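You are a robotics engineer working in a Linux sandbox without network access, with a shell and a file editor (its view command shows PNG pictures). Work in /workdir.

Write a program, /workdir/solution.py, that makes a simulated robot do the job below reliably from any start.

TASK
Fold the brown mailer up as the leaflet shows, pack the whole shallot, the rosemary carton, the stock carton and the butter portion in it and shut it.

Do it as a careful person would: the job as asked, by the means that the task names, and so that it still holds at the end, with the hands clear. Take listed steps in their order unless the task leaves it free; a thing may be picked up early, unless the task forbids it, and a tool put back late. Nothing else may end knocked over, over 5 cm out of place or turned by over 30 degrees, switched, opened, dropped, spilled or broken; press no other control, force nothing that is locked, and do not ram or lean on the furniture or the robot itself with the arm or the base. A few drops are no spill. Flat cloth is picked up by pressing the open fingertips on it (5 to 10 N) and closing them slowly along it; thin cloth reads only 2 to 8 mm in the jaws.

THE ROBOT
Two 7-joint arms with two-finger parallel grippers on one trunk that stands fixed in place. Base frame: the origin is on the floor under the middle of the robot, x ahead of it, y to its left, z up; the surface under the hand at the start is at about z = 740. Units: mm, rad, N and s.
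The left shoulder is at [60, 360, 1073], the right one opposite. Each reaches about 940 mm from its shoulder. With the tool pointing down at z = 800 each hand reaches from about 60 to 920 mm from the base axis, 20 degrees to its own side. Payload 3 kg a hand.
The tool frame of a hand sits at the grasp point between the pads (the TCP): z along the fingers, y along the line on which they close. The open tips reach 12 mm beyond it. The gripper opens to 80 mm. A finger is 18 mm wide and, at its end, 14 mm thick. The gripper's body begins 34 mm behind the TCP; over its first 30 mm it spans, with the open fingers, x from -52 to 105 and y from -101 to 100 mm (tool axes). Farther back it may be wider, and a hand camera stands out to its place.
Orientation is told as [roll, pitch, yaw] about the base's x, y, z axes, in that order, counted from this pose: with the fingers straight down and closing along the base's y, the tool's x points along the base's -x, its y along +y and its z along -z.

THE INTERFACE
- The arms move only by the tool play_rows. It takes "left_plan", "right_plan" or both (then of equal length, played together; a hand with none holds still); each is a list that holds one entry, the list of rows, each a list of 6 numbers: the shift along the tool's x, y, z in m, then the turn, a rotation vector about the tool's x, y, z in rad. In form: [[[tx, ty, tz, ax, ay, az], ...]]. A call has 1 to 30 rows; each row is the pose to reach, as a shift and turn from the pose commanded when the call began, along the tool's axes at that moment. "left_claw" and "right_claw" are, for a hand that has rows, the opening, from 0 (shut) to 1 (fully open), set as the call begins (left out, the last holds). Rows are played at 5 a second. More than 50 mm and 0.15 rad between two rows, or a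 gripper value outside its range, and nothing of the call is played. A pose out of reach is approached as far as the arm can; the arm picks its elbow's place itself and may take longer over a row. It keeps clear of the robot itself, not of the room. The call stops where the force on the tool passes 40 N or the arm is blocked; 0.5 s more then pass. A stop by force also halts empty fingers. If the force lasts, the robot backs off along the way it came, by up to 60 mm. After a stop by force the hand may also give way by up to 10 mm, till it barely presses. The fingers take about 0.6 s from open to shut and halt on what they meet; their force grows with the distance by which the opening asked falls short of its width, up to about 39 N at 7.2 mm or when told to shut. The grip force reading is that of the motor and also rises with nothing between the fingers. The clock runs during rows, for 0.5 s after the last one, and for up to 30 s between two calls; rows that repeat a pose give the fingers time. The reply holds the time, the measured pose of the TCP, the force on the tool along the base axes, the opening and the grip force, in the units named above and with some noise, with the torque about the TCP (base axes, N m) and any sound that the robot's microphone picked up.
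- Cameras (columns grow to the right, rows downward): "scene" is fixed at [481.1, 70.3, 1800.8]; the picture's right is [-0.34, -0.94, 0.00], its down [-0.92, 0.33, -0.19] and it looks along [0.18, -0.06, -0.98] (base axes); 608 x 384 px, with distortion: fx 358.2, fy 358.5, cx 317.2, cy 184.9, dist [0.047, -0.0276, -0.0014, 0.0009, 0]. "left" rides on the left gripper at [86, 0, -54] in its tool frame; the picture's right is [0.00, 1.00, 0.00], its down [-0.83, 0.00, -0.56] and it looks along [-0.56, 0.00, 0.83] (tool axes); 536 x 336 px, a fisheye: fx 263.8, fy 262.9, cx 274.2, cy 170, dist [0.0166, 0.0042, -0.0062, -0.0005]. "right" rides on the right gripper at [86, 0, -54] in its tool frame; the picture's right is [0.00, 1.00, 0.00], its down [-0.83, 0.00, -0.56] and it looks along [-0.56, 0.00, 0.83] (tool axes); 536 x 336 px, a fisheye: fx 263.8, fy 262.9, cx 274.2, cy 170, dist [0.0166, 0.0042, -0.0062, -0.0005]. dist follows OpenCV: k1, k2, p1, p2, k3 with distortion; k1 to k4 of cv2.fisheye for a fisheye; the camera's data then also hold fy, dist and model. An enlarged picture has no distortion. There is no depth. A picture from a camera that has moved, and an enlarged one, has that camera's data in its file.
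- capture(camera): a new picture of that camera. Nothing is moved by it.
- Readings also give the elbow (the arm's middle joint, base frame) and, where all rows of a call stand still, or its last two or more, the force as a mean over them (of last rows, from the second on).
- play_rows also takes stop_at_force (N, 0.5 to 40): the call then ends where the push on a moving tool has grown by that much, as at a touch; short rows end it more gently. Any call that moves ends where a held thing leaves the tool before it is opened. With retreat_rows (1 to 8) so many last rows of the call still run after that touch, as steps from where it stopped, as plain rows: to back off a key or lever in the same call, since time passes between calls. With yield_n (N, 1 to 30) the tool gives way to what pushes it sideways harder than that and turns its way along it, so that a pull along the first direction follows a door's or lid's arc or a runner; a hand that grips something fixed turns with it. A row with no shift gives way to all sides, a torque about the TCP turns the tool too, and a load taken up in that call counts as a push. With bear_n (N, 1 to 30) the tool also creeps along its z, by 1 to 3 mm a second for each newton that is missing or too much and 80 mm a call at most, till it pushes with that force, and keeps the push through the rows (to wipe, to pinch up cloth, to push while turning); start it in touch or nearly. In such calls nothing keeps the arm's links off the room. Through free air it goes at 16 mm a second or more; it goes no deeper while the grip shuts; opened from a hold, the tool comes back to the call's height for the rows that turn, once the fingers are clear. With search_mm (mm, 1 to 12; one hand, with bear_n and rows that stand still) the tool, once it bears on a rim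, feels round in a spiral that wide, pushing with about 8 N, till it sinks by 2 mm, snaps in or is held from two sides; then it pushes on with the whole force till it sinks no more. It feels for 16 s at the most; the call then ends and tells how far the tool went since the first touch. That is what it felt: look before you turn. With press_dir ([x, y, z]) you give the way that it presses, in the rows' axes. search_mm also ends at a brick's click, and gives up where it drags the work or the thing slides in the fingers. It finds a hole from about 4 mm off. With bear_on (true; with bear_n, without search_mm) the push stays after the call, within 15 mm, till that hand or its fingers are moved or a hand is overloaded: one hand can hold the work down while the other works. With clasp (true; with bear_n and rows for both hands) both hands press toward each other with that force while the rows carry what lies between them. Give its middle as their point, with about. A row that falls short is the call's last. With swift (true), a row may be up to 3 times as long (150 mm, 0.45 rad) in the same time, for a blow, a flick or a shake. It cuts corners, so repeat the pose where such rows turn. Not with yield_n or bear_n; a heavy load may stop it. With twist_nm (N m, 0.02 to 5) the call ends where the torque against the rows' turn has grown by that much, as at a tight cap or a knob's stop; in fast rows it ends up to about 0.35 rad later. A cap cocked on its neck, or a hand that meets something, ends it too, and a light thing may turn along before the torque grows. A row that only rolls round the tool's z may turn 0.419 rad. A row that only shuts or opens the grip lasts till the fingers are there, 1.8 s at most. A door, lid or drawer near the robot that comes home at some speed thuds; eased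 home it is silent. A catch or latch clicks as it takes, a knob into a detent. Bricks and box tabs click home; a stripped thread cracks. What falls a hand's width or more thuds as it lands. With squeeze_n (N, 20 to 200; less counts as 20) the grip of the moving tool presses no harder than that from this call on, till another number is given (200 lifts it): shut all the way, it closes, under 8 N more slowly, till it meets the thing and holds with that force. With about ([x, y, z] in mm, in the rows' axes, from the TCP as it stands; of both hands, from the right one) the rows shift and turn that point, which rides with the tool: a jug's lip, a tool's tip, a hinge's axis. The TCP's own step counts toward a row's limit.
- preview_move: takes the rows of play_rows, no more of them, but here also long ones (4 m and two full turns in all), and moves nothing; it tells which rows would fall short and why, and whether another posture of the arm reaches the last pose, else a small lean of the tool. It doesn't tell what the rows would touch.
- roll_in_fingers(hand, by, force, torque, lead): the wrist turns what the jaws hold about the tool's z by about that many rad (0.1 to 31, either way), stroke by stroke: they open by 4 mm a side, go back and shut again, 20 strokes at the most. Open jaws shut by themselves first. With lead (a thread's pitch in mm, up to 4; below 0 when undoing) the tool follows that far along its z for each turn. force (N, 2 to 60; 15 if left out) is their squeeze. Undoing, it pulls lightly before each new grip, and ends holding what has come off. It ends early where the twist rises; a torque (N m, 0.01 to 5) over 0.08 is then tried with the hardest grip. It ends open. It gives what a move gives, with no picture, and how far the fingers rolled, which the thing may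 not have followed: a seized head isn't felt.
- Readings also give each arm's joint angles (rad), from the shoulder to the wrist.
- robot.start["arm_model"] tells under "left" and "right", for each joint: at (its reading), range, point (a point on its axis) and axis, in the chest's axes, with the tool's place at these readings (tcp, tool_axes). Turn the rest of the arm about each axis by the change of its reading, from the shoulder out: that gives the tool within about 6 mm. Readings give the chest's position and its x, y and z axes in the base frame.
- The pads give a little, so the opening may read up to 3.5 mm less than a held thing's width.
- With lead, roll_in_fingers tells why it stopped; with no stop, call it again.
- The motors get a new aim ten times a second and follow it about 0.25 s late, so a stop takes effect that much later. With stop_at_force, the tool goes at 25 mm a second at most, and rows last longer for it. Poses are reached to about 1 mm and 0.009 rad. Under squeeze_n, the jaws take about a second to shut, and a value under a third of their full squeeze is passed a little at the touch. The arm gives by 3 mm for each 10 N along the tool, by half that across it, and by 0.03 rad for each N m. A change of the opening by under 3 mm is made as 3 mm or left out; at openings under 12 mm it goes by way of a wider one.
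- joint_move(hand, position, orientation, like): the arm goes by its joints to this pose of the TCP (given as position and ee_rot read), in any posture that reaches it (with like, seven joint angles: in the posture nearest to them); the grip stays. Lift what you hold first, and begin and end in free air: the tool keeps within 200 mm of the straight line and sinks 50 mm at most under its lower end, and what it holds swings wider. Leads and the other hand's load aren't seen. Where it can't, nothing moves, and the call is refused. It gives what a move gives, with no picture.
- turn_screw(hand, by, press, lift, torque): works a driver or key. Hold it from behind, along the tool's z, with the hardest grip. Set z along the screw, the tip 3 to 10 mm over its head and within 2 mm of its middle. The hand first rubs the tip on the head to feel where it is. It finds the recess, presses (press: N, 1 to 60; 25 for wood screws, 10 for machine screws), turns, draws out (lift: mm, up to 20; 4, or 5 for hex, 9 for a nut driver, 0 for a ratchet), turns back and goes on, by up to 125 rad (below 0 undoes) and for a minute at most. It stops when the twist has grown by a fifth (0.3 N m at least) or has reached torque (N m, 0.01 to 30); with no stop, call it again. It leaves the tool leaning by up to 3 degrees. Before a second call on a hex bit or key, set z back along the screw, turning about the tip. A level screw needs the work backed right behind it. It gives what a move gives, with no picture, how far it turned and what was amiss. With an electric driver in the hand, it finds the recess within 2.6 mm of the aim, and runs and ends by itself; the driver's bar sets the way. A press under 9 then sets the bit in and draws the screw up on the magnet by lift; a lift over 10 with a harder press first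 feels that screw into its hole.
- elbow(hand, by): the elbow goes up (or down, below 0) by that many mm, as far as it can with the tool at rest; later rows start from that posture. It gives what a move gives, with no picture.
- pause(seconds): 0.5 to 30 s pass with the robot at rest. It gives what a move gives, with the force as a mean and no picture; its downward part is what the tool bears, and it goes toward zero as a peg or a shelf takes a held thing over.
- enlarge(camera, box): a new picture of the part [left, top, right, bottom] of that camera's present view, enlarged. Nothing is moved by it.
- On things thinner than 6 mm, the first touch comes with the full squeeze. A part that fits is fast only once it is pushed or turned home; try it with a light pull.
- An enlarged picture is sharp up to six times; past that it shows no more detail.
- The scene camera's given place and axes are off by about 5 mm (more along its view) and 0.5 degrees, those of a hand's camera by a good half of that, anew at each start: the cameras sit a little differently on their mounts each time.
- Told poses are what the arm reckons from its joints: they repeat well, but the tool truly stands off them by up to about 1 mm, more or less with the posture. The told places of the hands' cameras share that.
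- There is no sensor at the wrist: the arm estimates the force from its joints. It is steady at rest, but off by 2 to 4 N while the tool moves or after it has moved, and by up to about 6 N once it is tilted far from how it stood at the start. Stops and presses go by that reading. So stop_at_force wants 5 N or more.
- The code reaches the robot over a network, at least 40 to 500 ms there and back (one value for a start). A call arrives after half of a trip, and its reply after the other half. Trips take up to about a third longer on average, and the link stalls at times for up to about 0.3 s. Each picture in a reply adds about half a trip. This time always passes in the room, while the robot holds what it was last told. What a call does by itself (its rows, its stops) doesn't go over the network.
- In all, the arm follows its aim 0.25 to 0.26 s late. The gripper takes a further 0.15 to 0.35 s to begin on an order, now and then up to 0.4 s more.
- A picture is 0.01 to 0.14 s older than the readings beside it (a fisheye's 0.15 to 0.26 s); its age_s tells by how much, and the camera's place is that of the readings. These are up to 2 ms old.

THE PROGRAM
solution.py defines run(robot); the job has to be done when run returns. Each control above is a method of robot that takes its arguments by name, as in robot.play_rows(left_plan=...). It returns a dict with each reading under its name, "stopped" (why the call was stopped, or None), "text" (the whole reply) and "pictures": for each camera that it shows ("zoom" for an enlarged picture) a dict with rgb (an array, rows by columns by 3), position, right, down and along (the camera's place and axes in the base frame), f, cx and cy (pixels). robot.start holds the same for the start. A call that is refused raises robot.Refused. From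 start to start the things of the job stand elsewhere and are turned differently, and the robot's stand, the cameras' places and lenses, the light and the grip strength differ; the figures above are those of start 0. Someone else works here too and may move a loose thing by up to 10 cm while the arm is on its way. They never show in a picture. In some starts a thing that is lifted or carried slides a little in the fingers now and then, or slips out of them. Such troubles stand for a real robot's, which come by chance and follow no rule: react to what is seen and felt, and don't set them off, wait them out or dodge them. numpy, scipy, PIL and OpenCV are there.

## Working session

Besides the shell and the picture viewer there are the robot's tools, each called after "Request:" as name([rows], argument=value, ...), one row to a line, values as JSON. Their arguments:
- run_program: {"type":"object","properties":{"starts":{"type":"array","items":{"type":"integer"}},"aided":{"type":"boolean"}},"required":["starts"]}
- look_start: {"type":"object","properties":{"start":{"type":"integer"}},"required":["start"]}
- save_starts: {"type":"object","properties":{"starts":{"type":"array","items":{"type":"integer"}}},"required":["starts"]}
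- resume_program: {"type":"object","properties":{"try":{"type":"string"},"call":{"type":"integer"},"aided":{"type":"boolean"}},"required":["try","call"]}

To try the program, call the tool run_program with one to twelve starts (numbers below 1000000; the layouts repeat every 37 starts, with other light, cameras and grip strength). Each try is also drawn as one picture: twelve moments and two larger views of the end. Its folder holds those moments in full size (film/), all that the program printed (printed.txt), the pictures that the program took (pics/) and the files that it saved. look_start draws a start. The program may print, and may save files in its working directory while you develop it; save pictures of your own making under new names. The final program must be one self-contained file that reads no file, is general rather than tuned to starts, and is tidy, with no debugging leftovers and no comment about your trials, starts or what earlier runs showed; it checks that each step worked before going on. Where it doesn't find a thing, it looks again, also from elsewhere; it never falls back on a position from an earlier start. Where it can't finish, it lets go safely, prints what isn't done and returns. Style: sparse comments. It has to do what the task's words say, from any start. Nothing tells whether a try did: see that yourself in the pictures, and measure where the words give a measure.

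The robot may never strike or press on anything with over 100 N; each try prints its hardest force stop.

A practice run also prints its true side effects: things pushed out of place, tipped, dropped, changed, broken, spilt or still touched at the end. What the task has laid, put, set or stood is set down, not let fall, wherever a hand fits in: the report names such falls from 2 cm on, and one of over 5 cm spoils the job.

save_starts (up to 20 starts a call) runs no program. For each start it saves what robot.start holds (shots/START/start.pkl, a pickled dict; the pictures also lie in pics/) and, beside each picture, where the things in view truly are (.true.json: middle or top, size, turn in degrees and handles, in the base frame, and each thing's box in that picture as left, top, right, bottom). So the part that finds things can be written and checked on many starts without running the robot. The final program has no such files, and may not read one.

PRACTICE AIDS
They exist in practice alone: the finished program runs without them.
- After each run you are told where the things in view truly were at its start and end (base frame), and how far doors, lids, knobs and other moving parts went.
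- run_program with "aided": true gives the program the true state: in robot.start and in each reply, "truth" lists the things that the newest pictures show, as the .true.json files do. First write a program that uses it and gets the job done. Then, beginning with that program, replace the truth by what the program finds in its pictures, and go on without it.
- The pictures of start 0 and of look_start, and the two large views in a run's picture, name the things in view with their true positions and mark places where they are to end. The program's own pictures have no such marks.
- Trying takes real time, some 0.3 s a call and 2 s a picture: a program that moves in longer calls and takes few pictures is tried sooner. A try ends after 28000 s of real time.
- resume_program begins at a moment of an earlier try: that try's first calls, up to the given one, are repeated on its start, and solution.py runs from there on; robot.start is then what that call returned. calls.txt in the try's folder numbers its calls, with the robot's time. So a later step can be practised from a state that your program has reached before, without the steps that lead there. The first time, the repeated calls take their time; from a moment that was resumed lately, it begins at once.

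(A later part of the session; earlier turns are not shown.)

```bash
cd /workdir && cat src/c_arms.py src/d_poses.py
```

```text
# The arms. A hand's attitude is split into a lean and a yaw, so that wide turns avoid the wrist's stop.

def split(T, side):
    Q = T[:3, :3] @ DOWN
    axis = np.array([-Q[1, 2], Q[0, 2], 0.0])
    lean = axis * np.degrees(np.arctan2(norm(axis), Q[2, 2])) / max(norm(axis), 1e-9)
    return np.r_[T[:3, 3], lean[:2], wrap(yaw_of(turn(*-lean) @ Q) + 90 * side) - 90 * side]


def join(x):
    return pose(x[:3], turn(x[3], x[4]) @ turn(z=x[5]) @ DOWN)


def wide_turn(A, B):
    return apart(A, B)[1] >= 45 and max(A[2, 2], B[2, 2]) < -0.5


def rows_needed(A, B, side, speed, spin):
    distance, angle = apart(A, B)
    if wide_turn(A, B):
        change = split(B, side) - split(A, side)
        angle = norm(change[3:5]) + abs(change[5])
    return max(1, int(np.ceil(max(distance / speed, angle / spin) - 1e-6)))


def between(A, B, side, n):
    if wide_turn(A, B):
        return [join(x) for x in steps([split(A, side), split(B, side)], n)]
    return direct(A, B, n)[1:]


def block(x0, x1, y0, y1, z0, z1, step):
    return grid(*[np.linspace(a, b, max(2, round((b - a) / step) + 1)) for a, b in ((x0, x1), (y0, y1), (z0, z1))])


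def fingers(opening):
    x, share, z = grid(np.linspace(-9, 9, 5), (0, 0.5, 1), np.linspace(-25, 12, 10)).T
    y = opening / 2 + share * (13.5 + 0.66 * np.maximum(-6 - z, 0))
    return np.r_[np.c_[x, y, z], np.c_[x, -y, z]]


BODY = np.r_[block(-24, 24, -103, 103, -112, -34, 16), block(-52, -28, -16, 16, -85, -44, 16),
             block(73, 115, -21, 21, -87, -45, 14), block(-45, 45, -45, 45, -260, -112, 30)]


SWIVELS = 0, 20, 40, 60


class Arm:
    """The kinematics of one arm. Its swivel is how far the elbow leans outward."""

    def __init__(self, start, name):
        model = start['arm_model'][name]
        self.side = SIDE[name]
        self.zero, self.range = np.degrees(model['at']), np.degrees(model['range'])
        self.range[3, 0] += 15
        self.points = np.array(model['point'], float)
        self.axes = model['axis'] / norm(model['axis'], axis=1, keepdims=True)
        self.chest = pose(start['chest position'], np.transpose(start['chest axes']))
        self.tool = pose(model['tcp'], axes(model['tool_axes'][0], model['tool_axes'][2]))

    def forward(self, q):
        """The tool's pose, and each joint's point and axis."""
        X, points, directions = self.chest, [], []
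        for p, axis, angle in zip(self.points, self.axes, q - self.zero):
            points.append(moved(X, p))
            directions.append(X[:3, :3] @ axis)
            R = turn(*axis * angle)
            X = X @ pose(p - R @ p, R)
        return X @ self.tool, np.array(points), np.array(directions)

    def solve(self, T, q, swivel=None):
        """The joint angles nearest to q that reach T, regardless of their limits; NaN if there are none."""
        for _ in range(25 if np.isfinite(q).all() else 0):
            X, points, directions = self.forward(q)
            miss = np.r_[(T[:3, 3] - X[:3, 3]) / 300, cv2.Rodrigues(T[:3, :3] @ X[:3, :3].T)[0][:, 0]]
            J = np.r_[np.cross(directions, X[:3, 3] - points).T / 300, directions.T]
            if swivel is not None:
                miss = np.r_[miss, -self.side * sin(swivel) - directions[3, 2]]
                J = np.r_[J, [np.r_[np.cross(directions[:3], directions[3])[:, 2], np.zeros(4)]]]
            if np.abs(miss).max() < 3e-3:
                return q
            change = np.degrees(J.T @ np.linalg.solve(J @ J.T + 1e-4 * np.eye(len(miss)), miss))
            q = q + change / max(1, np.abs(change).max() / 17)
        return np.full(7, np.nan)

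    def postures(self, T, swivel):
        """The joint angles that reach T at that swivel, with the shoulder turned either way."""
        q = np.array([0, 15, 0, 110, 0, 55, -45.0])
        home = self.forward(q)[0]
        for share in (0.3, 0.6, 1):
            q = self.solve(home, q, swivel * share)
        start, goal = split(home, self.side), split(T, self.side)
        for x in steps([start, np.r_[goal[:5], start[5]]], 5):
            q = self.solve(join(x), q, swivel)
        middle = self.range[6].mean()
        q[6] = middle + wrap(q[6] + (goal[5] - start[5]) * self.side - middle)
        q = self.solve(T, q, swivel)
        return [q for q in (q, np.r_[wrap(q[0] + 180), -q[1], wrap(q[2] + 180), q[3:]]) if self.slack(q) > 0]

    def routes(self, poses, swivels):
        """The ways to pass the poses within the joints' limits, each with the swivel that it begins at."""
        found = [(swivel, self.route(poses, q)) for swivel in swivels for q in self.postures(poses[0], swivel)]
        return [(swivel, route) for swivel, route in found if self.slack(route) > 0]

    def route(self, poses, q):
        """The joint angles at each of the poses, passing from one to the next in rows."""
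        found, last = [], poses[0]
        for T in poses:
            for X in between(last, T, self.side, rows_needed(last, T, self.side, 90, 20)):
                q = self.solve(X, q)
            found.append(q)
            last = T
        return np.array(found)

    def slack(self, route):
        """The least angle left to any joint's limit, to a locked wrist, or till the wrist meets the shoulder."""
        q = np.reshape(route, (-1, 7))
        wrist = np.hypot(q[:, 5], np.abs(q[:, 4]) - 90) - 10
        elbow = np.minimum(self.range[3, 1], 180 + 19 * sin(q[:, 2]) ** 2 * sin(q[:, 4])) - q[:, 3]
        others = np.delete(self.range[:, 1] - q, 3, 1)
        return np.nan_to_num(np.c_[q - self.range[:, 0], others, wrist, 2 * elbow].min(), nan=-99)

    def legs(self, a, b, splits=2):
        """Postures from a to b, between which the tool stays near the straight line."""
        line = (self.forward(a)[0] + self.forward(b)[0])[:3, 3] / 2
        middle = self.forward((a + b) / 2)[0]
        if not splits or norm(middle[:3, 3] - line) < 70 and middle[2, 3] > line[2] - 25:
            return [b]
        via = self.solve(pose(line + [0, 0, 15], middle[:3, :3]), (a + b) / 2)
        via = via if np.isfinite(via).all() else (a + b) / 2
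        return self.legs(a, via, splits - 1) + self.legs(via, b, splits - 1)

    def aloft(self, T, height):
        """T raised to that height at least. Near the shoulder it leans outward, which spares the elbow."""
        outward = (T[:3, 3] - moved(self.chest, self.points[1]))[:2]
        radius = norm(outward)
        lean = max(20 * ramp(radius, 370, 270) * ramp(height, 24, 100),
                   0.27 * (299 - radius) + 6 * ramp(height, 24, 60))
        x, y = lean * outward / radius
        return pose([*T[:2, 3], max(T[2, 3], TABLE + height)], turn(-y, x) @ T[:3, :3])

    def errand(self, T, onward):
        """The way down to a grasp, and from there through the onward poses."""
        poses = [self.aloft(T, height) for height in (135, 60, 0)]
        return poses + direct(self.aloft(T, 85), onward[0]) + onward[1:] if onward else poses

    def bones(self, q):
        """Points along the forearm, and along the hand's axis."""
        X, points, _ = self.forward(q)
        return np.r_[np.linspace(points[3], points[4], 10), moved(X, np.linspace([0, 0, -207], [0, 0, -70], 5))]


def arm_gap(first, second):
    """The room to spare between each forearm and the other arm."""
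    distances = norm(first[:, None] - second, axis=2)
    return min(distances[:10].min(), distances[:, :10].min()) - 200


class Rig:
    """The robot with its latest readings. Its patience is how many jolts it will ride out in slow moves."""

    def __init__(self, robot):
        self.robot = robot
        self.readings = dict(robot.start)
        self.clicks = 0
        self.patience = 0
        self.left, self.right = Hand(self, 'left'), Hand(self, 'right')
        self.left.other, self.right.other = self.right, self.left

    def call(self, control, **arguments):
        try:
            reply = getattr(self.robot, control)(**arguments)
        except self.robot.Refused as refusal:
            raise Failed(f'{control} was refused: {refusal}') from refusal
        self.readings.update(reply)
        self.clicks += ' '.join(re.findall('heard:.*', reply['text'])).count('click')
        return reply

    def pause(self, seconds):
        self.call('pause', seconds=seconds)

    def move(self, paths, speed=45, spin=8, opening=None, hold=0, **options):
        """Takes hands through their poses together, by speed (mm) and spin (degrees) a row. Tells of a touch."""
        paths = {hand: np.reshape(path, (-1, 4, 4)) for hand, path in paths.items()}
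        rows = {hand: [hand.aim] for hand in paths}
        for k in range(max(map(len, paths.values()))):
            goals = {hand: path[min(k, len(path) - 1)] for hand, path in paths.items()}
            n = max(rows_needed(rows[hand][-1], goal, hand.side, speed, spin) for hand, goal in goals.items())
            for hand, goal in goals.items():
                rows[hand] += between(rows[hand][-1], goal, hand.side, n)
        rows = {hand: poses[1:] + poses[-1:] * hold for hand, poses in rows.items()}
        claws = {} if opening is None else {f'{hand.name}_claw': min(opening / 80, 1.0) for hand in paths}
        while any(rows.values()):
            played = self.play({hand: poses[:30] for hand, poses in rows.items()}, {**options, **claws})
            if played is None:
                return True
            rows, claws = {hand: poses[played:] for hand, poses in rows.items()}, {}
        return False

    def play(self, plans, options):
        """Plays one call and tells how many rows are done; None after a touch that was asked for."""
        for hand, poses in plans.items():
            offsets = inv(hand.aim) @ np.array(poses)
            rows = np.c_[offsets[:, :3, 3] / 1000, np.radians(turn_of(offsets[:, :3, :3]))]
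            options[f'{hand.name}_plan'] = [rows.tolist()]
        reply = self.call('play_rows', **options)
        short = 'out of reach' in reply['text']
        if not reply['stopped'] and not short:
            for hand, poses in plans.items():
                hand.aim = poses[-1]
            return len(poses)
        overloaded = 'passed its limit' in reply['text']
        row = int((re.findall(r'stopped in row (\d+)', reply['text']) or [1])[0])
        aims = {hand: plans[hand][row - 1] if hand in plans else hand.aim for hand in (self.left, self.right)}
        for hand in aims if overloaded else plans:
            hand.aim, hand.adrift = hand.at(), True
        slow = all(apart(poses[row - 1], poses[max(row - 2, 0)])[0] < 19 for poses in plans.values())
        if overloaded and slow and self.patience and 'stop_at_force' not in options:
            self.patience -= 1
            self.move(aims, speed=2, spin=2, hold=1, **{key: options[key] for key in options if 'claw' in key})
            return row
        if 'held thing left' in reply['text']:
            if not any(hand.holds for hand in plans):
                return row
        elif 'stop_at_force' in options and not short and not overloaded:
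            return None
        raise Failed(reply['stopped'] or 'a pose is out of reach')


class Hand:
    def __init__(self, rig, name):
        self.rig, self.name, self.side = rig, name, SIDE[name]
        self.arm = Arm(rig.robot.start, name)
        self.aim, self.adrift = self.at(), False
        self.holds = self.grasp = None

    def read(self, what):
        return np.array(self.rig.readings[f'{self.name}_{what}'])

    def at(self):
        return pose(self.read('position'), Rotation.from_euler('xyz', self.read('ee_rot')).as_matrix() @ DOWN)

    def width(self):
        return float(self.read('grip_width'))

    def joints(self):
        return np.degrees(self.read('joint angles'))

    def move(self, path, **options):
        return self.rig.move({self: path}, **options)

    def grip(self, opening, rows=4, **options):
        self.move(self.aim, opening=opening, hold=rows - 1, **options)

    def travel(self, poses, opening=None, swivels=SWIVELS):
        """Goes through free air to the first of the poses, and arrives in a posture that suits them all."""
        poses = np.reshape(poses, (-1, 4, 4))
        others = self.other.arm.bones(self.other.joints())
        way = self.arm.route([self.aim] + between(self.aim, poses[0], self.side, 4), self.joints())

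        def merit(route):
            slack = self.arm.slack(route)
            return min(slack, 20, *[10 + arm_gap(others, self.arm.bones(q)) / 4 for q in route if slack > 0])

        def change(route):
            return np.nan_to_num(np.abs(route[0] - way[-1]).max())
        best = max([route for _, route in self.arm.routes(poses, swivels)], default=None,
                   key=lambda route: merit(route) - change(route) / 20)
        if best is None:
            raise Failed('a pose is out of reach')
        if (self.adrift or self.arm.slack(way) < 3 or change(best) > 20
                or merit(self.arm.route(poses, way[-1])) < min(merit(best) - 1, 10)):
            self.swing(best[0], others)
        self.move(poses[0], opening=opening, hold=1)

    def rise(self, height):
        if self.aim[2, 3] < TABLE + height:
            self.move(self.arm.aloft(self.aim, height))

    def swing(self, goal, others):
        """Moves by the joints. Close to the other arm, the last part of the way may have to come from outside."""
        def clearance(way):
            return min(45, *[arm_gap(others, self.arm.bones(q)) for q in steps([self.joints(), *way], 4)])
        way = self.arm.legs(self.joints(), goal)
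        outside = goal - 30 * np.eye(7)[0]
        outside = self.arm.solve(up(self.arm.forward(outside)[0], 50), outside)
        if self.arm.slack(outside) > 0:
            detour = self.arm.legs(self.joints(), outside) + self.arm.legs(outside, goal)
            way = detour if clearance(detour) > clearance(way) + 10 else way
        for q in way:
            T = self.arm.forward(q)[0]
            try:
                reply = self.rig.call(
                    'joint_move', hand=self.name, position=T[:3, 3].tolist(), like=np.radians(q).tolist(),
                    orientation=Rotation.from_matrix(T[:3, :3] @ DOWN).as_euler('xyz').tolist())
            except Failed as refusal:
                print(f'Trouble: {refusal}')
                continue
            self.aim, self.adrift = (self.at(), True) if reply['stopped'] else (T, False)
            if reply['stopped']:
                raise Failed(reply['stopped'])

    def feel(self, T, direction, depth):
        """Pushes on from T until something holds the tool back. Tells how far past T that is."""
        lag = (self.aim[:3, 3] - self.at()[:3, 3]) @ direction
        for reach in depth + np.arange(4) * 1.5:
            self.move(pose(reach * direction) @ T, speed=2, hold=2)
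            gone = (self.at()[:3, 3] - T[:3, 3]) @ direction
            if reach - gone - lag > 0.9:
                return gone
        raise Failed('nothing was felt where it was seen')


# Hand poses in the mailer's frame.

def tip(u, v, z, facing, lean_u=0, lean_v=0, at=(0, 0, 12)):
    """A hand from above with its point `at` on (u, v, z), its camera toward `facing`, leaning toward u and v."""
    R = turn(-lean_v, lean_u) @ turn(z=180 + facing) @ DOWN
    return pose([u, v, z] - R @ at, R)


def presser(u, v, z):
    return tip(u, v, z, 90, 0, 26, (9, 0, 12))


def pusher(u, facing, v, z, lean=0):
    """Shut fingers that push toward the lid."""
    return tip(u, v, z, facing, 0, -lean, (9 * sin(facing), -13.5 * cos(facing), 12))


def plough(u, facing, angle):
    """The pusher behind the front wall when that stands at the angle."""
    lean = np.clip((angle - 15) * 0.75, 0, 30)
    along = np.array([-cos(angle), sin(angle)])
    corner = moved(fold('front', angle), [0, -132, 0])[1:]
    v, z = corner - 12 * (np.array([-sin(lean), cos(lean)]) if angle + lean < 90 else along)
    return pusher(u, facing, v + 2, z, lean)


def ploughing(u, facing):
    return [pusher(u, facing, -145, 110), pusher(u, facing, -139, 0), plough(u, facing, 55), plough(u, facing, 95)]


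def hover(T, height):
    T = back(T, 80)
    return up(T, height - T[2, 3])


def front_grip(s, angle):
    return fold('front', angle) @ pose([s * 26, -122, CARD / 2], axes([s, 0, 0], [0, 1, 0]))


def dragging(s, places, angle):
    """The hand's poses while it slides the mailer through the places and lets the front wall go at the angle."""
    last = front_grip(s, angle)
    return [M @ front_grip(s, 88) for M in places[::3]] + [places[-1] @ last, places[-1] @ hover(last, 140)]


def front_hold(s, angle):
    """A grip on the front wall that leans out of the other hand's way."""
    return fold('front', angle) @ pose([s * 45, -123, CARD / 2], axes([s, 0, 0], [-s * sin(25), cos(25), 0]))


def hinged(s, back_angle, front_angle, slack):
    """The grip on the front wall while the floor swings up about the back crease."""
    return crease(0, 69, 0, -1, back_angle) @ pose([0, slack, 0]) @ front_grip(s, front_angle)


def behind_ear(ear, wall_angle, angle, gap=0):
    """Shut fingers that just touch the outside of an ear."""
    wall, _, outline = PANELS[ear]
    s = ear[1]
    if wall == 'front':
        R = tip(0, 0, 0, 90 - 90 * s, s * 25)[:3, :3]
        point = s * np.interp(angle, [0, 40], [155, 150]), -96, 0
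    else:
        R = tip(0, 0, 0, 270 + s * np.interp(angle, [0, 50], [45, 28]), s * np.interp(angle, [30, 110], [40, 27]),
                np.interp(angle, [0, 50], [-10, -20]))[:3, :3]
        point = s * np.interp(angle, [0, 60], [162, 152]), np.interp(angle, [0, 60], [107, 103]), 0
    X = fold(wall, wall_angle) @ fold(ear, angle)
    T = pose(moved(X, point) - 12 * R[:, 2], R)
    inside = moved(inv(X) @ T, fingers(0))
    return pose(-X[:3, 2] * (inside[depth_in(outline, inside) > -0.6, 2].max(initial=0) + gap)) @ T


def straddle(s, u, z, lean=0, reach=13.5):
    """Half-open fingers across a side wall; the inner one's tip is at (u, z), `reach` from its pad."""
    return tip(s * u, -5, z, 270, s * lean, at=(0, s * (STRADDLE / 2 + reach), 12))


def side_arc(s, *angles):
    """The straddling fingers behind the side, by their angle about its crease."""
    radii = np.interp(angles, (25, 35, 50, 90, 116), (111, 104, 104, 108, 105))
    leans = np.interp(angles, (35, 50, 90), (24, 18, 0))
    return [straddle(s, 108 + r * cos(a), r * sin(a), lean) for a, r, lean in zip(angles, radii, leans)]


def roll(s, angle):
    """The straddling fingers on the inner wall, which is turned in by the angle from the upright outer wall."""
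    wall = fold(('outer', 1), 90) @ fold(('top', 1), 0.6 * angle) @ fold(('inner', 1), 0.4 * angle)
    u, _, z = moved(wall, [229 if angle <= 90 else 215.5, 0, 0])
    return straddle(s, u, z, reach=13.5 if angle <= 90 else 0)


def lid_frame(angle):
    return pose([0, 0.7, 0]) @ fold('back', 89.5) @ fold('lid', angle)


def from_side(s, u, v, z, slant=0):
    """A level hand beside the upright lid; it is given in the flat lid's place."""
    return pose([s * u, v, z], axes([0, cos(slant), sin(slant)], [-s, 0, 0]))


def flap_grip(s, angle, press=0):
    R = axes([0, 1, 0], [-s * cos(12), -sin(12), 0])
    return pose([0, -press, 0]) @ fold('flap', angle) @ pose([s * 78, 298.6, CARD / 2] - 12 * R[:, 2], R)


def wing_grip(s, angle):
    return fold(('wing', s), angle) @ from_side(s, 143, 217, CARD / 2)


def wing_palm(s, angle, gap):
    """The open hand with its palm on the wing's edge."""
    return from_side(s, 63 + 53.3 * cos(angle) + 1.6 * sin(angle) + gap, 227, 53.3 * sin(angle) - 20.4, 3)


def wing_cage(s, u, opening, gap):
    """One finger behind the lid and the other, with its tip at u, against the wing."""
    return from_side(s, u + 12, 217, opening / 2 - gap)


def lid_cage(s, flap_angle, press=2):
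    """One finger behind the lid and the other on the flap, in the flat lid's place."""
    R = axes([s, 0, 0], [0, -cos(40), sin(40)])
    point = moved(fold('flap', flap_angle), [0, 298.6 - press, 0])
    return pose(point - R @ [0, s * CAGE / 2, 12], R)


def on_lid(s, angle, lean):
    """The cage's rear finger on the lid."""
    R = axes([s, 0, 0], [0, sin(lean), -cos(lean)])
    return pose(moved(lid_frame(angle), [0, 229, 0]) - R @ [0, -s * CAGE / 2, 12], R)


def on_wall(s, u, z):
    """Nearly level, open fingers over the top of a side wall."""
    R = axes([0, 0, 1], [-s * cos(8), 0, -sin(8)])
    return pose([s * u, 0, 66.3 + z] - R @ [-9, 0, 12], R)


STRADDLE, CAGE = 48, 43.5
# The blank's outline with a margin, and the room that a hand needs before its front wall.
EXTENT = [(s * u, v, 0) for s in (-1, 1) for u, v in ((254, 80), (254, -80), (165, 255), (100, 338), (184, -145), (70, -225))]
# Where each grocery goes: u, v, its turn, how far off its middle it is held, and how far it is slid to the back wall.
PACKING = {'butter': (12, 31, 0, 19, 8), 'rosemary': (-47, 9, 0, 0, 9),
           'stock': (54, -8, 0, 13, 0), 'shallot': (6, -31, 33, 0, 0)}
```

```bash
cd /workdir && cat src/a_geom.py src/e_plan.py && sed -n 322,332p src/f_job.py && cat dev/ed.py dev/lg.sh dev/wrap.py
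```

```text
"""Fold the mailer, pack the four groceries and shut it."""
import re

import cv2
import numpy as np
from numpy.linalg import inv, norm
from scipy.spatial.transform import Rotation

TABLE = 740.0
CARD = 3.2
SIDE = {'left': 1, 'right': -1}
OTHER = {'left': 'right', 'right': 'left'}
DOWN = np.diag([-1.0, 1.0, -1.0])


class Failed(Exception):
    """A step could not be completed."""


# Geometry: millimetres and degrees, poses as 4 x 4 matrices.

def cos(a):
    return np.cos(np.radians(a))


def sin(a):
    return np.sin(np.radians(a))


def wrap(a, period=360):
    return (a + period / 2) % period - period / 2


def turn(x=0.0, y=0.0, z=0.0):
    return cv2.Rodrigues(np.radians([float(x), float(y), float(z)]))[0]


def turn_of(R):
    return Rotation.from_matrix(R).as_rotvec(degrees=True)


def pose(p, R=None):
    T = np.eye(4)
    T[:3, 3] = p
    if R is not None:
        T[:3, :3] = R
    return T


def axes(x, z):
    z = np.asarray(z, float) / norm(z)
    x = np.asarray(x, float) - z * np.dot(x, z)
    x /= norm(x)
    return np.c_[x, np.cross(z, x), z]


def moved(T, points):
    return np.asarray(points, float) @ T[:3, :3].T + T[:3, 3]


def on_table(x, y, yaw=0.0):
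    return pose([x, y, TABLE], turn(z=yaw))


def yaw_of(T):
    return np.degrees(np.arctan2(T[1, 0], T[0, 0]))


def above(x, y, height, yaw=0.0, pitch=0.0):
    return pose([x, y, TABLE + height], turn(z=yaw) @ turn(y=pitch) @ DOWN)


def up(T, d):
    return pose([0, 0, d]) @ T


def back(T, d):
    return T @ pose([0, 0, -d])


def apart(A, B):
    return norm(A[:3, 3] - B[:3, 3]), norm(turn_of(A[:3, :3].T @ B[:3, :3]))


def blend(A, B, t):
    R = A[:3, :3] @ turn(*turn_of(A[:3, :3].T @ B[:3, :3]) * t)
    return pose(A[:3, 3] + (B[:3, 3] - A[:3, 3]) * t, R)


def direct(A, B, n=5):
    return [blend(A, B, t) for t in np.linspace(0, 1, n + 1)]


def steps(keys, n):
    """n even steps from each key to the next, without the first key."""
    keys = np.asarray(keys, float)
    return [a + (b - a) * t for a, b in zip(keys, keys[1:]) for t in np.arange(1, n + 1) / n]


def grid(*ranges):
    return np.stack(np.meshgrid(*ranges, indexing='ij'), -1).reshape(-1, len(ranges)).astype(float)


def rectangle(u0, u1, v0, v1):
    return [(u0, v0), (u1, v0), (u1, v1), (u0, v1)]


def depth_in(outline, points):
    """How far each point lies inside a convex outline (negative outside)."""
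    a = np.asarray(outline, float)
    e = np.roll(a, -1, 0) - a
    d = np.asarray(points)[:, None, :2] - a
    cross = (e[:, 0] * d[..., 1] - e[:, 1] * d[..., 0]) / norm(e, axis=1)
    return np.maximum(cross.min(1), (-cross).min(1))


# The mailer's frame: origin under the middle of its floor, u to the right, v toward the lid.
# Side s is -1 (left) or 1 (right). A crease is given by a point on it and its outward normal.

def crease(u, v, nu, nv, angle):
    p = np.array([u, v, CARD / 2])
    R = turn(nv * angle, -nu * angle)
    return pose(p - R @ p, R)


def panel_table():
    ear = [(105, 72), (169, 72), (169, 114), (145, 127), (105, 130)]
    wing = [(97, 133.5), (107, 136), (124.5, 150), (140, 172.5), (150.3, 191), (150.3, 240.5), (97, 259.3)]
    flap = [(-92, 266.6), (92, 266.6), (92, 305), (86, 317), (72, 323), (-72, 323), (-86, 317), (-92, 305)]
    table = {
        'floor': (None, (0, 0, 0, 0), rectangle(-108.2, 108.2, -69, 69)),
        'front': ('floor', (0, -69, 0, -1), rectangle(-105, 105, -132, -69)),
        'back': ('floor', (0, 69, 0, 1), rectangle(-105, 105, 69, 132.2)),
        'lid': ('back', (0, 132.2, 0, 1), rectangle(-97, 97, 132.2, 266.6)),
        'flap': ('lid', (0, 266.6, 0, 1), flap)}
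    for s in (-1, 1):
        for name, parent, u, outline in (
                ('front ear', 'front', 105, [(u, -v) for u, v in ear]),
                ('back ear', 'back', 105, ear),
                ('wing', 'lid', 97, wing),
                ('outer', 'floor', 108.2, rectangle(108.2, 171.3, -70, 70)),
                ('top', ('outer', s), 171.3, rectangle(171.3, 178, -66.5, 66.5)),
                ('inner', ('top', s), 178, [(178, -66), (239, -63), (239, 63), (178, 66)])):
            table[name, s] = parent, (s * u, 0, s, 0), [(s * a, b) for a, b in outline]
    return table


PANELS = panel_table()


def fold(name, angle):
    return crease(*PANELS[name][1], angle)


class Shape:
    """Flat slabs, sampled along their rims and over their faces. The state holds x, y, yaw and angles."""

    def __init__(self, outlines, thickness, spacing):
        self.thickness = thickness
        self.rims, self.faces = [], []
        for outline in outlines:
            a = np.asarray(outline, float)
            rim = [p + (q - p) * (k + 0.5) / n
                   for p, q in zip(a, np.roll(a, -1, 0))
                   for n in [max(1, round(norm(q - p) / spacing))] for k in range(n)]
            self.rims.append(np.c_[rim, np.zeros(len(rim))])
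            cells = grid(*[np.arange(lo + spacing, hi, 2 * spacing) for lo, hi in zip(a.min(0), a.max(0))])
            cells = cells[depth_in(a, cells) > 0] if len(cells) else cells
            self.faces.append(np.c_[cells, np.full(len(cells), thickness / 2)])
        ends = np.cumsum([0] + [len(rim) for rim in self.rims])
        self.spans = [np.arange(a, b) for a, b in zip(ends, ends[1:])]
        self.next = np.concatenate([np.roll(span, -1) for span in self.spans])
        self.prior = np.concatenate([np.roll(span, 1) for span in self.spans])

    def frames(self, state):
        return [up(frame_of(state), state.get('rise', 0))]

    def rim(self, state):
        """The lower and the upper rim points, 2 x n x 3."""
        frames = self.frames(state)
        return np.array([np.concatenate([moved(T, rim + [0, 0, z]) for T, rim in zip(frames, self.rims)])
                         for z in (0, self.thickness)])

    def face(self, state):
        return np.concatenate([moved(T, face) for T, face in zip(self.frames(state), self.faces)])


class Blank(Shape):
    def frames(self, state):
        placed = {None: frame_of(state)}
        for name, (parent, _, _) in PANELS.items():
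            placed[name] = placed[parent] @ fold(name, state[name]) if state.get(name) else placed[parent]
        return [placed[name] for name in PANELS]


def frame_of(state):
    return on_table(state['x'], state['y'], state['yaw'])


def placed_at(state, M):
    return {**state, 'x': M[0, 3], 'y': M[1, 3], 'yaw': yaw_of(M)}


MAILER = Blank([outline for _, _, outline in PANELS.values()], CARD, 7)

GOODS = {'butter': (75, 38, 22), 'rosemary': (120, 45, 22), 'stock': (88, 34, 22), 'shallot': (54, 34, 31)}


# Planning: which hand does what, in which posture.


class Planner:
    def __init__(self, hands, room):
        self.hands, self.room = hands, room
        self.relief = room.relief()
        self.x = min(480.0, room.depth - 262)
        reach = block(self.x - 50, self.x + 60, -420, 420, TABLE + 30, TABLE + 30, 10)
        self.y = min((0, -12, 12, -24, 24), key=lambda y: room.clashes(self.relief, reach + [0, y, 0]))

    def bench(self, hand):
        """Where the mailer lies while this hand raises the back wall."""
        return on_table(self.x, 120 * hand.side, 90 + 90 * hand.side)

    def centre(self):
        return on_table(self.x + 5, self.y, -90)

    def options(self, hand, poses, opening):
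        """The swivels at which the hand can pass the poses, each with the joints' slack and route."""
        cloud = np.r_[BODY, fingers(opening)]
        if any(self.room.clashes(self.relief, moved(T, cloud)) for T in poses):
            return []
        return [(swivel, hand.arm.slack(route), route) for swivel, route in hand.arm.routes(poses, SWIVELS)]

    def front(self, M):
        """How to raise the front wall: the pushing hand, its u and facing, and the pressing arm's swivel."""
        plans = []
        for hand in self.hands:
            for u in (-38, 38):
                for presser_swivel, presser_slack, (_, pressing) in self.options(
                        hand.other, M @ [presser(u, 15, 110), presser(u, 15, 0)], 80):
                    bones = hand.other.arm.bones(pressing)
                    for facing in (0, 180):
                        for swivel, slack, route in self.options(hand, M @ ploughing(u, facing), 0):
                            gap = min(arm_gap(bones, hand.arm.bones(q)) for q in route)
                            score = min(slack, presser_slack, gap / 3, 22) - (swivel + presser_swivel) / 100
                            wound = abs(route[0, 6] + 45) / 100
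                            plans.append((score - wound, (hand, u, facing, presser_swivel)))
        score, plan = max(plans, key=lambda entry: entry[0], default=(0, None))
        return plan if score > 5 else None

    def shove(self, M, distance):
        """How both hands push the flat blank toward its lid: for each its u, facing and swivel."""
        plans = []
        for s in (-1, 1):
            plan, score = {}, np.inf
            for hand in self.hands:
                u = 210 * s * hand.side
                ways = [(slack, facing, swivel, route) for facing in (0, 90, 180, 270)
                        for swivel, slack, route in self.options(
                            hand, M @ [pusher(u, facing, v, z) for v, z in ((-80, 90), (-75, 0), (distance - 65, 0))], 0)]
                plan[hand] = (u, *max(ways, key=lambda way: min(way[0], 25) - way[2] / 100, default=(0, 0, 0, None)))
                score = min(score, plan[hand][1])
            if score:
                gap = min(arm_gap(*[hand.arm.bones(plan[hand][4][k]) for hand in self.hands]) for k in range(3))
                plans.append((min(score, gap / 3), {hand: (u, facing, swivel) for hand, (u, _, facing, swivel, _) in plan.items()}))
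        score, plan = max(plans, key=lambda entry: entry[0], default=(0, None))
        return plan if score > 4 else None

    def ways(self, M, goal):
        """Places for the blank from M to the goal: it is turned where there is room all round."""
        pivot = pose([0, 95, 0])
        start, end = (M @ pivot)[:2, 3], (goal @ pivot)[:2, 3]
        spot = min(self.room.depth - 312, 520), 0
        change = wrap(yaw_of(goal) - yaw_of(M))
        for corner in (start, (start[0], 0)):
            for yaw in yaw_of(M) + np.array([change, change - 360 * np.sign(change)]):
                if abs(yaw - yaw_of(M)) < 230:
                    keys = [(*point, yaw_of(M)) for point in (start, corner, spot)] + [(*spot, yaw), (*end, yaw)]
                    yield [M] + [on_table(*key) @ inv(pivot) for key in steps(keys, 12)]

    def drag(self, M, front_angle):
        """How to bring the blank to a bench: the dragging hand, its side, the places, the bench's hand."""
        plans = []
        rim = MAILER.rim({'x': 0, 'y': 0, 'yaw': 0, 'front': 88})[0] - [0, 0, TABLE]
        for folder in self.hands:
            for places in self.ways(M, self.bench(folder)):
                brushes = sum(self.room.clashes(self.relief, moved(place, rim)) for place in places[2:])
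                length = sum(apart(A, B)[1] for A, B in zip(places, places[1:]))
                for hand in self.hands:
                    for s in (-1, 1):
                        grip = front_grip(s, front_angle)
                        poses = [M @ hover(grip, 170), M @ grip, *dragging(s, places, 60)]
                        for _, slack, _ in self.options(hand, poses, 32):
                            score = min(slack, 20) - brushes / 5 - length / 60 + (hand is folder) / 2
                            plans.append((score, (hand, s, places, folder)))
        return max(plans, key=lambda entry: entry[0], default=(0, None))[1]

    def grasp(self, item, height, relief, offset=0, onward=None):
        """The best way to take an item and go on to the onward poses: its cost, the hand, the pose and the opening."""
        plans = []
        for hand in [hand for hand in self.hands if hand.side * item['y'] > -120]:
            for yaw in item['yaw'], item['yaw'] + 180:
                T = above(item['x'], item['y'], height + 12, yaw) @ pose([offset, 0, 0])
                poses = hand.arm.errand(T, onward and onward(hand))
                slack = max([hand.arm.slack(route) for _, route in hand.arm.routes(poses, (0, 30))], default=0)
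                for spare in (22, 12) * int(slack > 1):
                    opening = item['size'][1] + spare
                    clashes = self.room.clashes(relief, moved(poses[2], np.r_[BODY, fingers(opening)]))
                    cost = clashes + abs(wrap(yaw + 20 * hand.side)) / 180 - spare / 50 + 2 * (slack < 12)
                    plans.append((cost + max(0, -hand.side * item['y']) / 10, hand, T, opening))
        return min(plans, key=lambda entry: entry[0], default=(np.inf, None, None, None))

    def free_spot(self, item, hand, relief, needed):
        """The nearest place on the hand's side where the item is out of the way and easy to take again."""
        spots = grid(range(380, 790, 12), np.arange(340, 620, 12) * hand.side, (0, 90))
        cost = norm(spots[:, :2] - [item['x'], item['y']], axis=1) + 0.6 * np.abs(spots[:, 0] - 500) + spots[:, 2]
        taken = needed | ~self.room.bare | (relief > 0)
        for x, y, yaw in spots[np.argsort(cost)]:
            spot = {**item, 'x': x, 'y': y, 'yaw': -yaw * hand.side}
            if not taken[self.room.draw([footprint(spot, 10)])].any():
                cost, taker, T, _ = self.grasp(spot, 12, cv2.dilate(relief, np.ones((5, 5))))
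                if cost < 0.5 and taker is hand:
                    return spot
        raise Failed('there is no free spot on the table')
        spots = {name: cells[view.read(view.solid(name), moved(self.M, cells)) > 0.5, :2] for name in self.begun}
        return {name: covered for name, covered in spots.items() if 4 * len(covered) > 0.2 * np.prod(GOODS[name][:2])}

    def nudge(self, hand, covered):
        """Slides a grocery away from where the tuck flap and the wings go in, if it lies there."""
        low, high = np.percentile(covered, (1, 99), 0)
        shift = np.maximum((-83, -54) - low, 0) + np.minimum((83, 99) - high, 0)
        if np.abs(shift).max() < 6.5:
            return False
        u, v = np.clip(covered.mean(0), (-75, -50), (75, 12 - shift[1]))
        self.work({hand: [tip(u, -40, 290, 270), tip(u, v, 110, 270), tip(u, v, 66, 270)]}, opening=0)
def sub(f,a,b,n=1):
    f={'a':'a_geom','b':'b_vision','c':'c_arms','d':'d_poses','e':'e_plan','f':'f_job'}[f]; f=f'/workdir/src/{f}.py'
    s=open(f).read(); assert s.count(a)>=1,(f,a); assert n==0 or s.count(a)==n,(f,a,s.count(a)); open(f,'w').write(s.replace(a,b))
def between(f,a,b,new):
    f={'a':'a_geom','b':'b_vision','c':'c_arms','d':'d_poses','e':'e_plan','f':'f_job'}[f]; f=f'/workdir/src/{f}.py'
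    s=open(f).read(); assert s.count(a)==1,(f,a,s.count(a)); i=s.index(a); j=s.index(b,i+1) if b else len(s); open(f,'w').write(s[:i]+new+s[j:])
for f in /workdir/runs/$1_start*/log.txt; do echo "## $(basename $(dirname $f))"; grep -E "Trouble|NOT DONE|DONE|  ! |Error|File " $f | grep -v "heard: click" | cut -c1-${2:-170} | awk '{k=$0; sub(/^\[[^]]*\]/,"",k); if(!s[k]++)print}' | head -${3:-10}; tail -1 $f | cut -c1-150; done


# ---- development wrapper
import builtins, json, pickle, zlib, base64, time as _time, traceback, sys
_LOG=open('log.txt','w',buffering=1); _TR=open('trace.jsonl','w',buffering=1)
J=None; _N=[0]; _T0=_time.time()
def print(*a): builtins.print(f"[{_N[0]} {J.rig.readings['time']:.0f}]" if J else '',*a,file=_LOG)
SHORT={'front wall':'front','back wall':'back','lid':'lid','tuck flap':'flap'}
for _s,_n in ((-1,'left'),(1,'right')):
    SHORT.update({f'{_n} front ear':('front ear',_s),f'{_n} back ear':('back ear',_s),f'{_n} outer wall':('outer',_s),f'{_n} wall top':('top',_s),f'{_n} inner wall':('inner',_s),f'{_n} lid wing':('wing',_s)})
TN={'butter':'butter portion','rosemary':'rosemary carton','stock':'stock carton','shallot':'whole shallot'}
def _short(k): return k if isinstance(k,str) else 'LR'[k[1]>0]+''.join(w[0] for w in k[0].split())
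def _truth(): return {t['name']:t for t in J.rig.readings.get('truth',[])}
def _tframe():
    t=_truth()
    if 'brown mailer' not in t: return None
    m=t['brown mailer']; c=np.array(m['centre'],float); a=m['yaw']
    loc={'left outer wall':(-108.2,0),'right outer wall':(108.2,0),'front wall':(0,-69),'back wall':(0,69)}
    for k,l in (('left inner wall',(-178,0)),('right inner wall',(178,0)),('lid',(0,132.2)),('tuck flap',(0,266.6))):
        if 'brown mailer '+k in t and abs(t['brown mailer '+k]['pivot'][2]-741.6)<1.5: loc[k]=l
    A=[(0,0)];B=[c[:2]]
    for k,l in loc.items():
        if 'brown mailer '+k in t: A.append(l); B.append(t['brown mailer '+k]['pivot'][:2])
    A=np.array(A,float);B=np.array(B,float)
    if len(A)>2:
        a0=A-A.mean(0); b0=B-B.mean(0); a=np.degrees(np.arctan2((a0[:,0]*b0[:,1]-a0[:,1]*b0[:,0]).sum(),(a0*b0).sum()))
        c[:2]=B.mean(0)-turn(z=a)[:2,:2]@A.mean(0)
    return on_table(c[0],c[1],a)
def _tang(): t=_truth(); return {v:t['brown mailer '+k]['now'] for k,v in SHORT.items() if 'brown mailer '+k in t}
def _state():
    b=J.box
    if not b: return ''
    M=_tframe(); A=_tang(); s='(%.0f %.0f %.0f)'%(b['x'],b['y'],b['yaw'])
    if M is not None: d=inv(M)@J.M; s+=' err(%.1f %.1f %.1f)'%(d[0,3],d[1,3],yaw_of(d))
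    return s+' '+' '.join(f"{_short(k)}={b.get(k,0):.0f}"+(f"/{A[k]:.0f}" if k in A else '') for k in PANELS if b.get(k) or abs(A.get(k,0))>2)
def _where():
    f=sys._getframe(); L=[]
    while f:
        if isinstance(f.f_locals.get('self'),Job) and f.f_code.co_name not in ('work','both','attempt','<lambda>','<listcomp>','view'): L.append(f'{f.f_code.co_name}:{f.f_lineno}')
        f=f.f_back
    return '<'.join(L[:3])
def _notes(r): return ' / '.join(l for l in r['text'].split('\n') if not l.startswith(('left_','right_','time','chest')) and 'joints allow' not in l)
_call=Rig.call
def call(self,control,**k):
    r=_call(self,control,**k); _N[0]+=1
    if J:
        R=self.readings; t=_truth(); M=_tframe()
        _TR.write(json.dumps(dict({k:v for k,v in R.items() if k.startswith(('left_','right_','time'))},n=_N[0],c=control,at=_where(),note=_notes(r),
            box={str(k):v for k,v in (J.box or {}).items()},err={n:c.error.tolist() for n,c in J.cameras.items()},
            tm=None if M is None else [M[0,3],M[1,3],yaw_of(M),t['brown mailer']['centre'][2]],ta={_short(k):v for k,v in _tang().items()},
            ti={n:t[k]['centre']+[t[k]['yaw'],t[k].get('tilt')] for n,k in TN.items() if k in t}),default=float)+'\n')
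        if control not in('capture','enlarge') and (r['stopped'] or 'heard' in r['text'] or 'out of reach' in r['text']) and 'as much as was asked' not in r['text']: print('  !',_where(),_notes(r)[:150])
    return r
Rig.call=call
_fit=fit; _last=[None]
def fit(*a,**k): r=_fit(*a,**k); _last[0]=r; return r
_observe=Job.observe
def observe(self,*a,**k):
    try: r=_observe(self,*a,**k)
    finally: L=_last[0]; print('  obs',_where().replace('observe:','').split('<',1)[-1],'sh%.2f n%d sp%.1f'%(L[2],L[3],max(L[1]['x'],L[1]['y'],3*L[1]['yaw'])),_state())
    return r
Job.observe=observe
_find=find_item
def find_item(name,views,*a,**k):
    r=_find(name,views,*a,**k); t=_truth().get(TN[name])
    e='' if not(r and t) else 'err(%.1f %.1f %.0f)'%(r['x']-t['centre'][0],r['y']-t['centre'][1],wrap(r['yaw']-t['yaw'],180))
    if J.planner or not r or (t and np.hypot(r['x']-t['centre'][0],r['y']-t['centre'][1])>3): print('  item',name,r and '(%.0f %.0f %.0f) w%d sc%.2f'%(r['x'],r['y'],r['yaw'],r['size'][1],r['score']),e)
    return r
_inhand=Job.in_hand
def in_hand(self,hand,*a):
    r=_inhand(self,hand,*a); t=_truth().get(TN[hand.holds]); T=hand.at()
    print('  inhand',hand.holds,np.round(r,1),t and np.round((T[:2,3]-t['centre'][:2])@T[:2,0],1)); return r
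Job.in_hand=in_hand
_li=Job.look_inside
def look_inside(self,hand):
    r=_li(self,hand); t=_truth(); M=_tframe()
    print('  inside',' '.join(f"{n} {4*len(c)/np.prod(GOODS[n][:2]):.2f} {np.percentile(c,(1,99),0).T.round().astype(int).tolist()}"+(str(moved(inv(M),t[TN[n]]['centre']).round().astype(int).tolist()) if TN[n] in t and M is not None else '') for n,c in r.items())); return r
Job.look_inside=look_inside
def _save(k):
    d={a:v for a,v in J.__dict__.items() if a not in('rig','hands','scene','planner','lead','room','cameras')}
    d=dict(job=d,lead=J.lead.name,room=J.room.__dict__,cams={n:c.__dict__ for n,c in J.cameras.items()},hands={h.name:(h.aim,h.holds,h.adrift) for h in J.hands},k=k,n=_N[0],
           start={a:v for a,v in J.rig.robot.start.items() if a in('arm_model','chest position','chest axes')},time=J.rig.readings['time'])
    open(f'ck{k}.txt','w').write(base64.b64encode(zlib.compress(pickle.dumps(d))).decode())
def run(robot):
    global J
    ck=CK and pickle.loads(zlib.decompress(base64.b64decode(CK)))
    if ck:
        for a,v in ck['start'].items(): robot.start.setdefault(a,v)
    J=job=Job(robot); k0=0
    try:
        if ck:
            job.__dict__.update(ck['job']); job.locked=ck['job'].get('locked',[s for s in(-1,1) if job.angle(('outer',s))>80]); job.lead=getattr(job.rig,ck['lead']); job.room=Room.__new__(Room); job.room.__dict__.update(ck['room']); job.planner=Planner(job.hands,job.room)
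            for n,c in ck['cams'].items(): job.cameras[n].__dict__.update(c)
            for h in job.hands: h.aim,h.holds,h.adrift=ck['hands'][h.name]
            k0=ck['k']; _N[0]=ck['n']; job.scene=job.view('scene')
        hook(job)
        for k,(name,step) in enumerate(job.steps()):
            if k<k0: continue
            if k>UPTO: return
            t=_time.process_time(); print(f'== {k} {name}')
            if not job.try_to(job.attempt,step): print('NOT DONE',name); return
            _save(k+1); print(f'   ok cpu{_time.process_time()-t:.0f} real{_time.time()-_T0:.0f}',_state())
        job.withdraw(); print('DONE',_state())
    except Exception: print(traceback.format_exc())
def hook(job): pass
```

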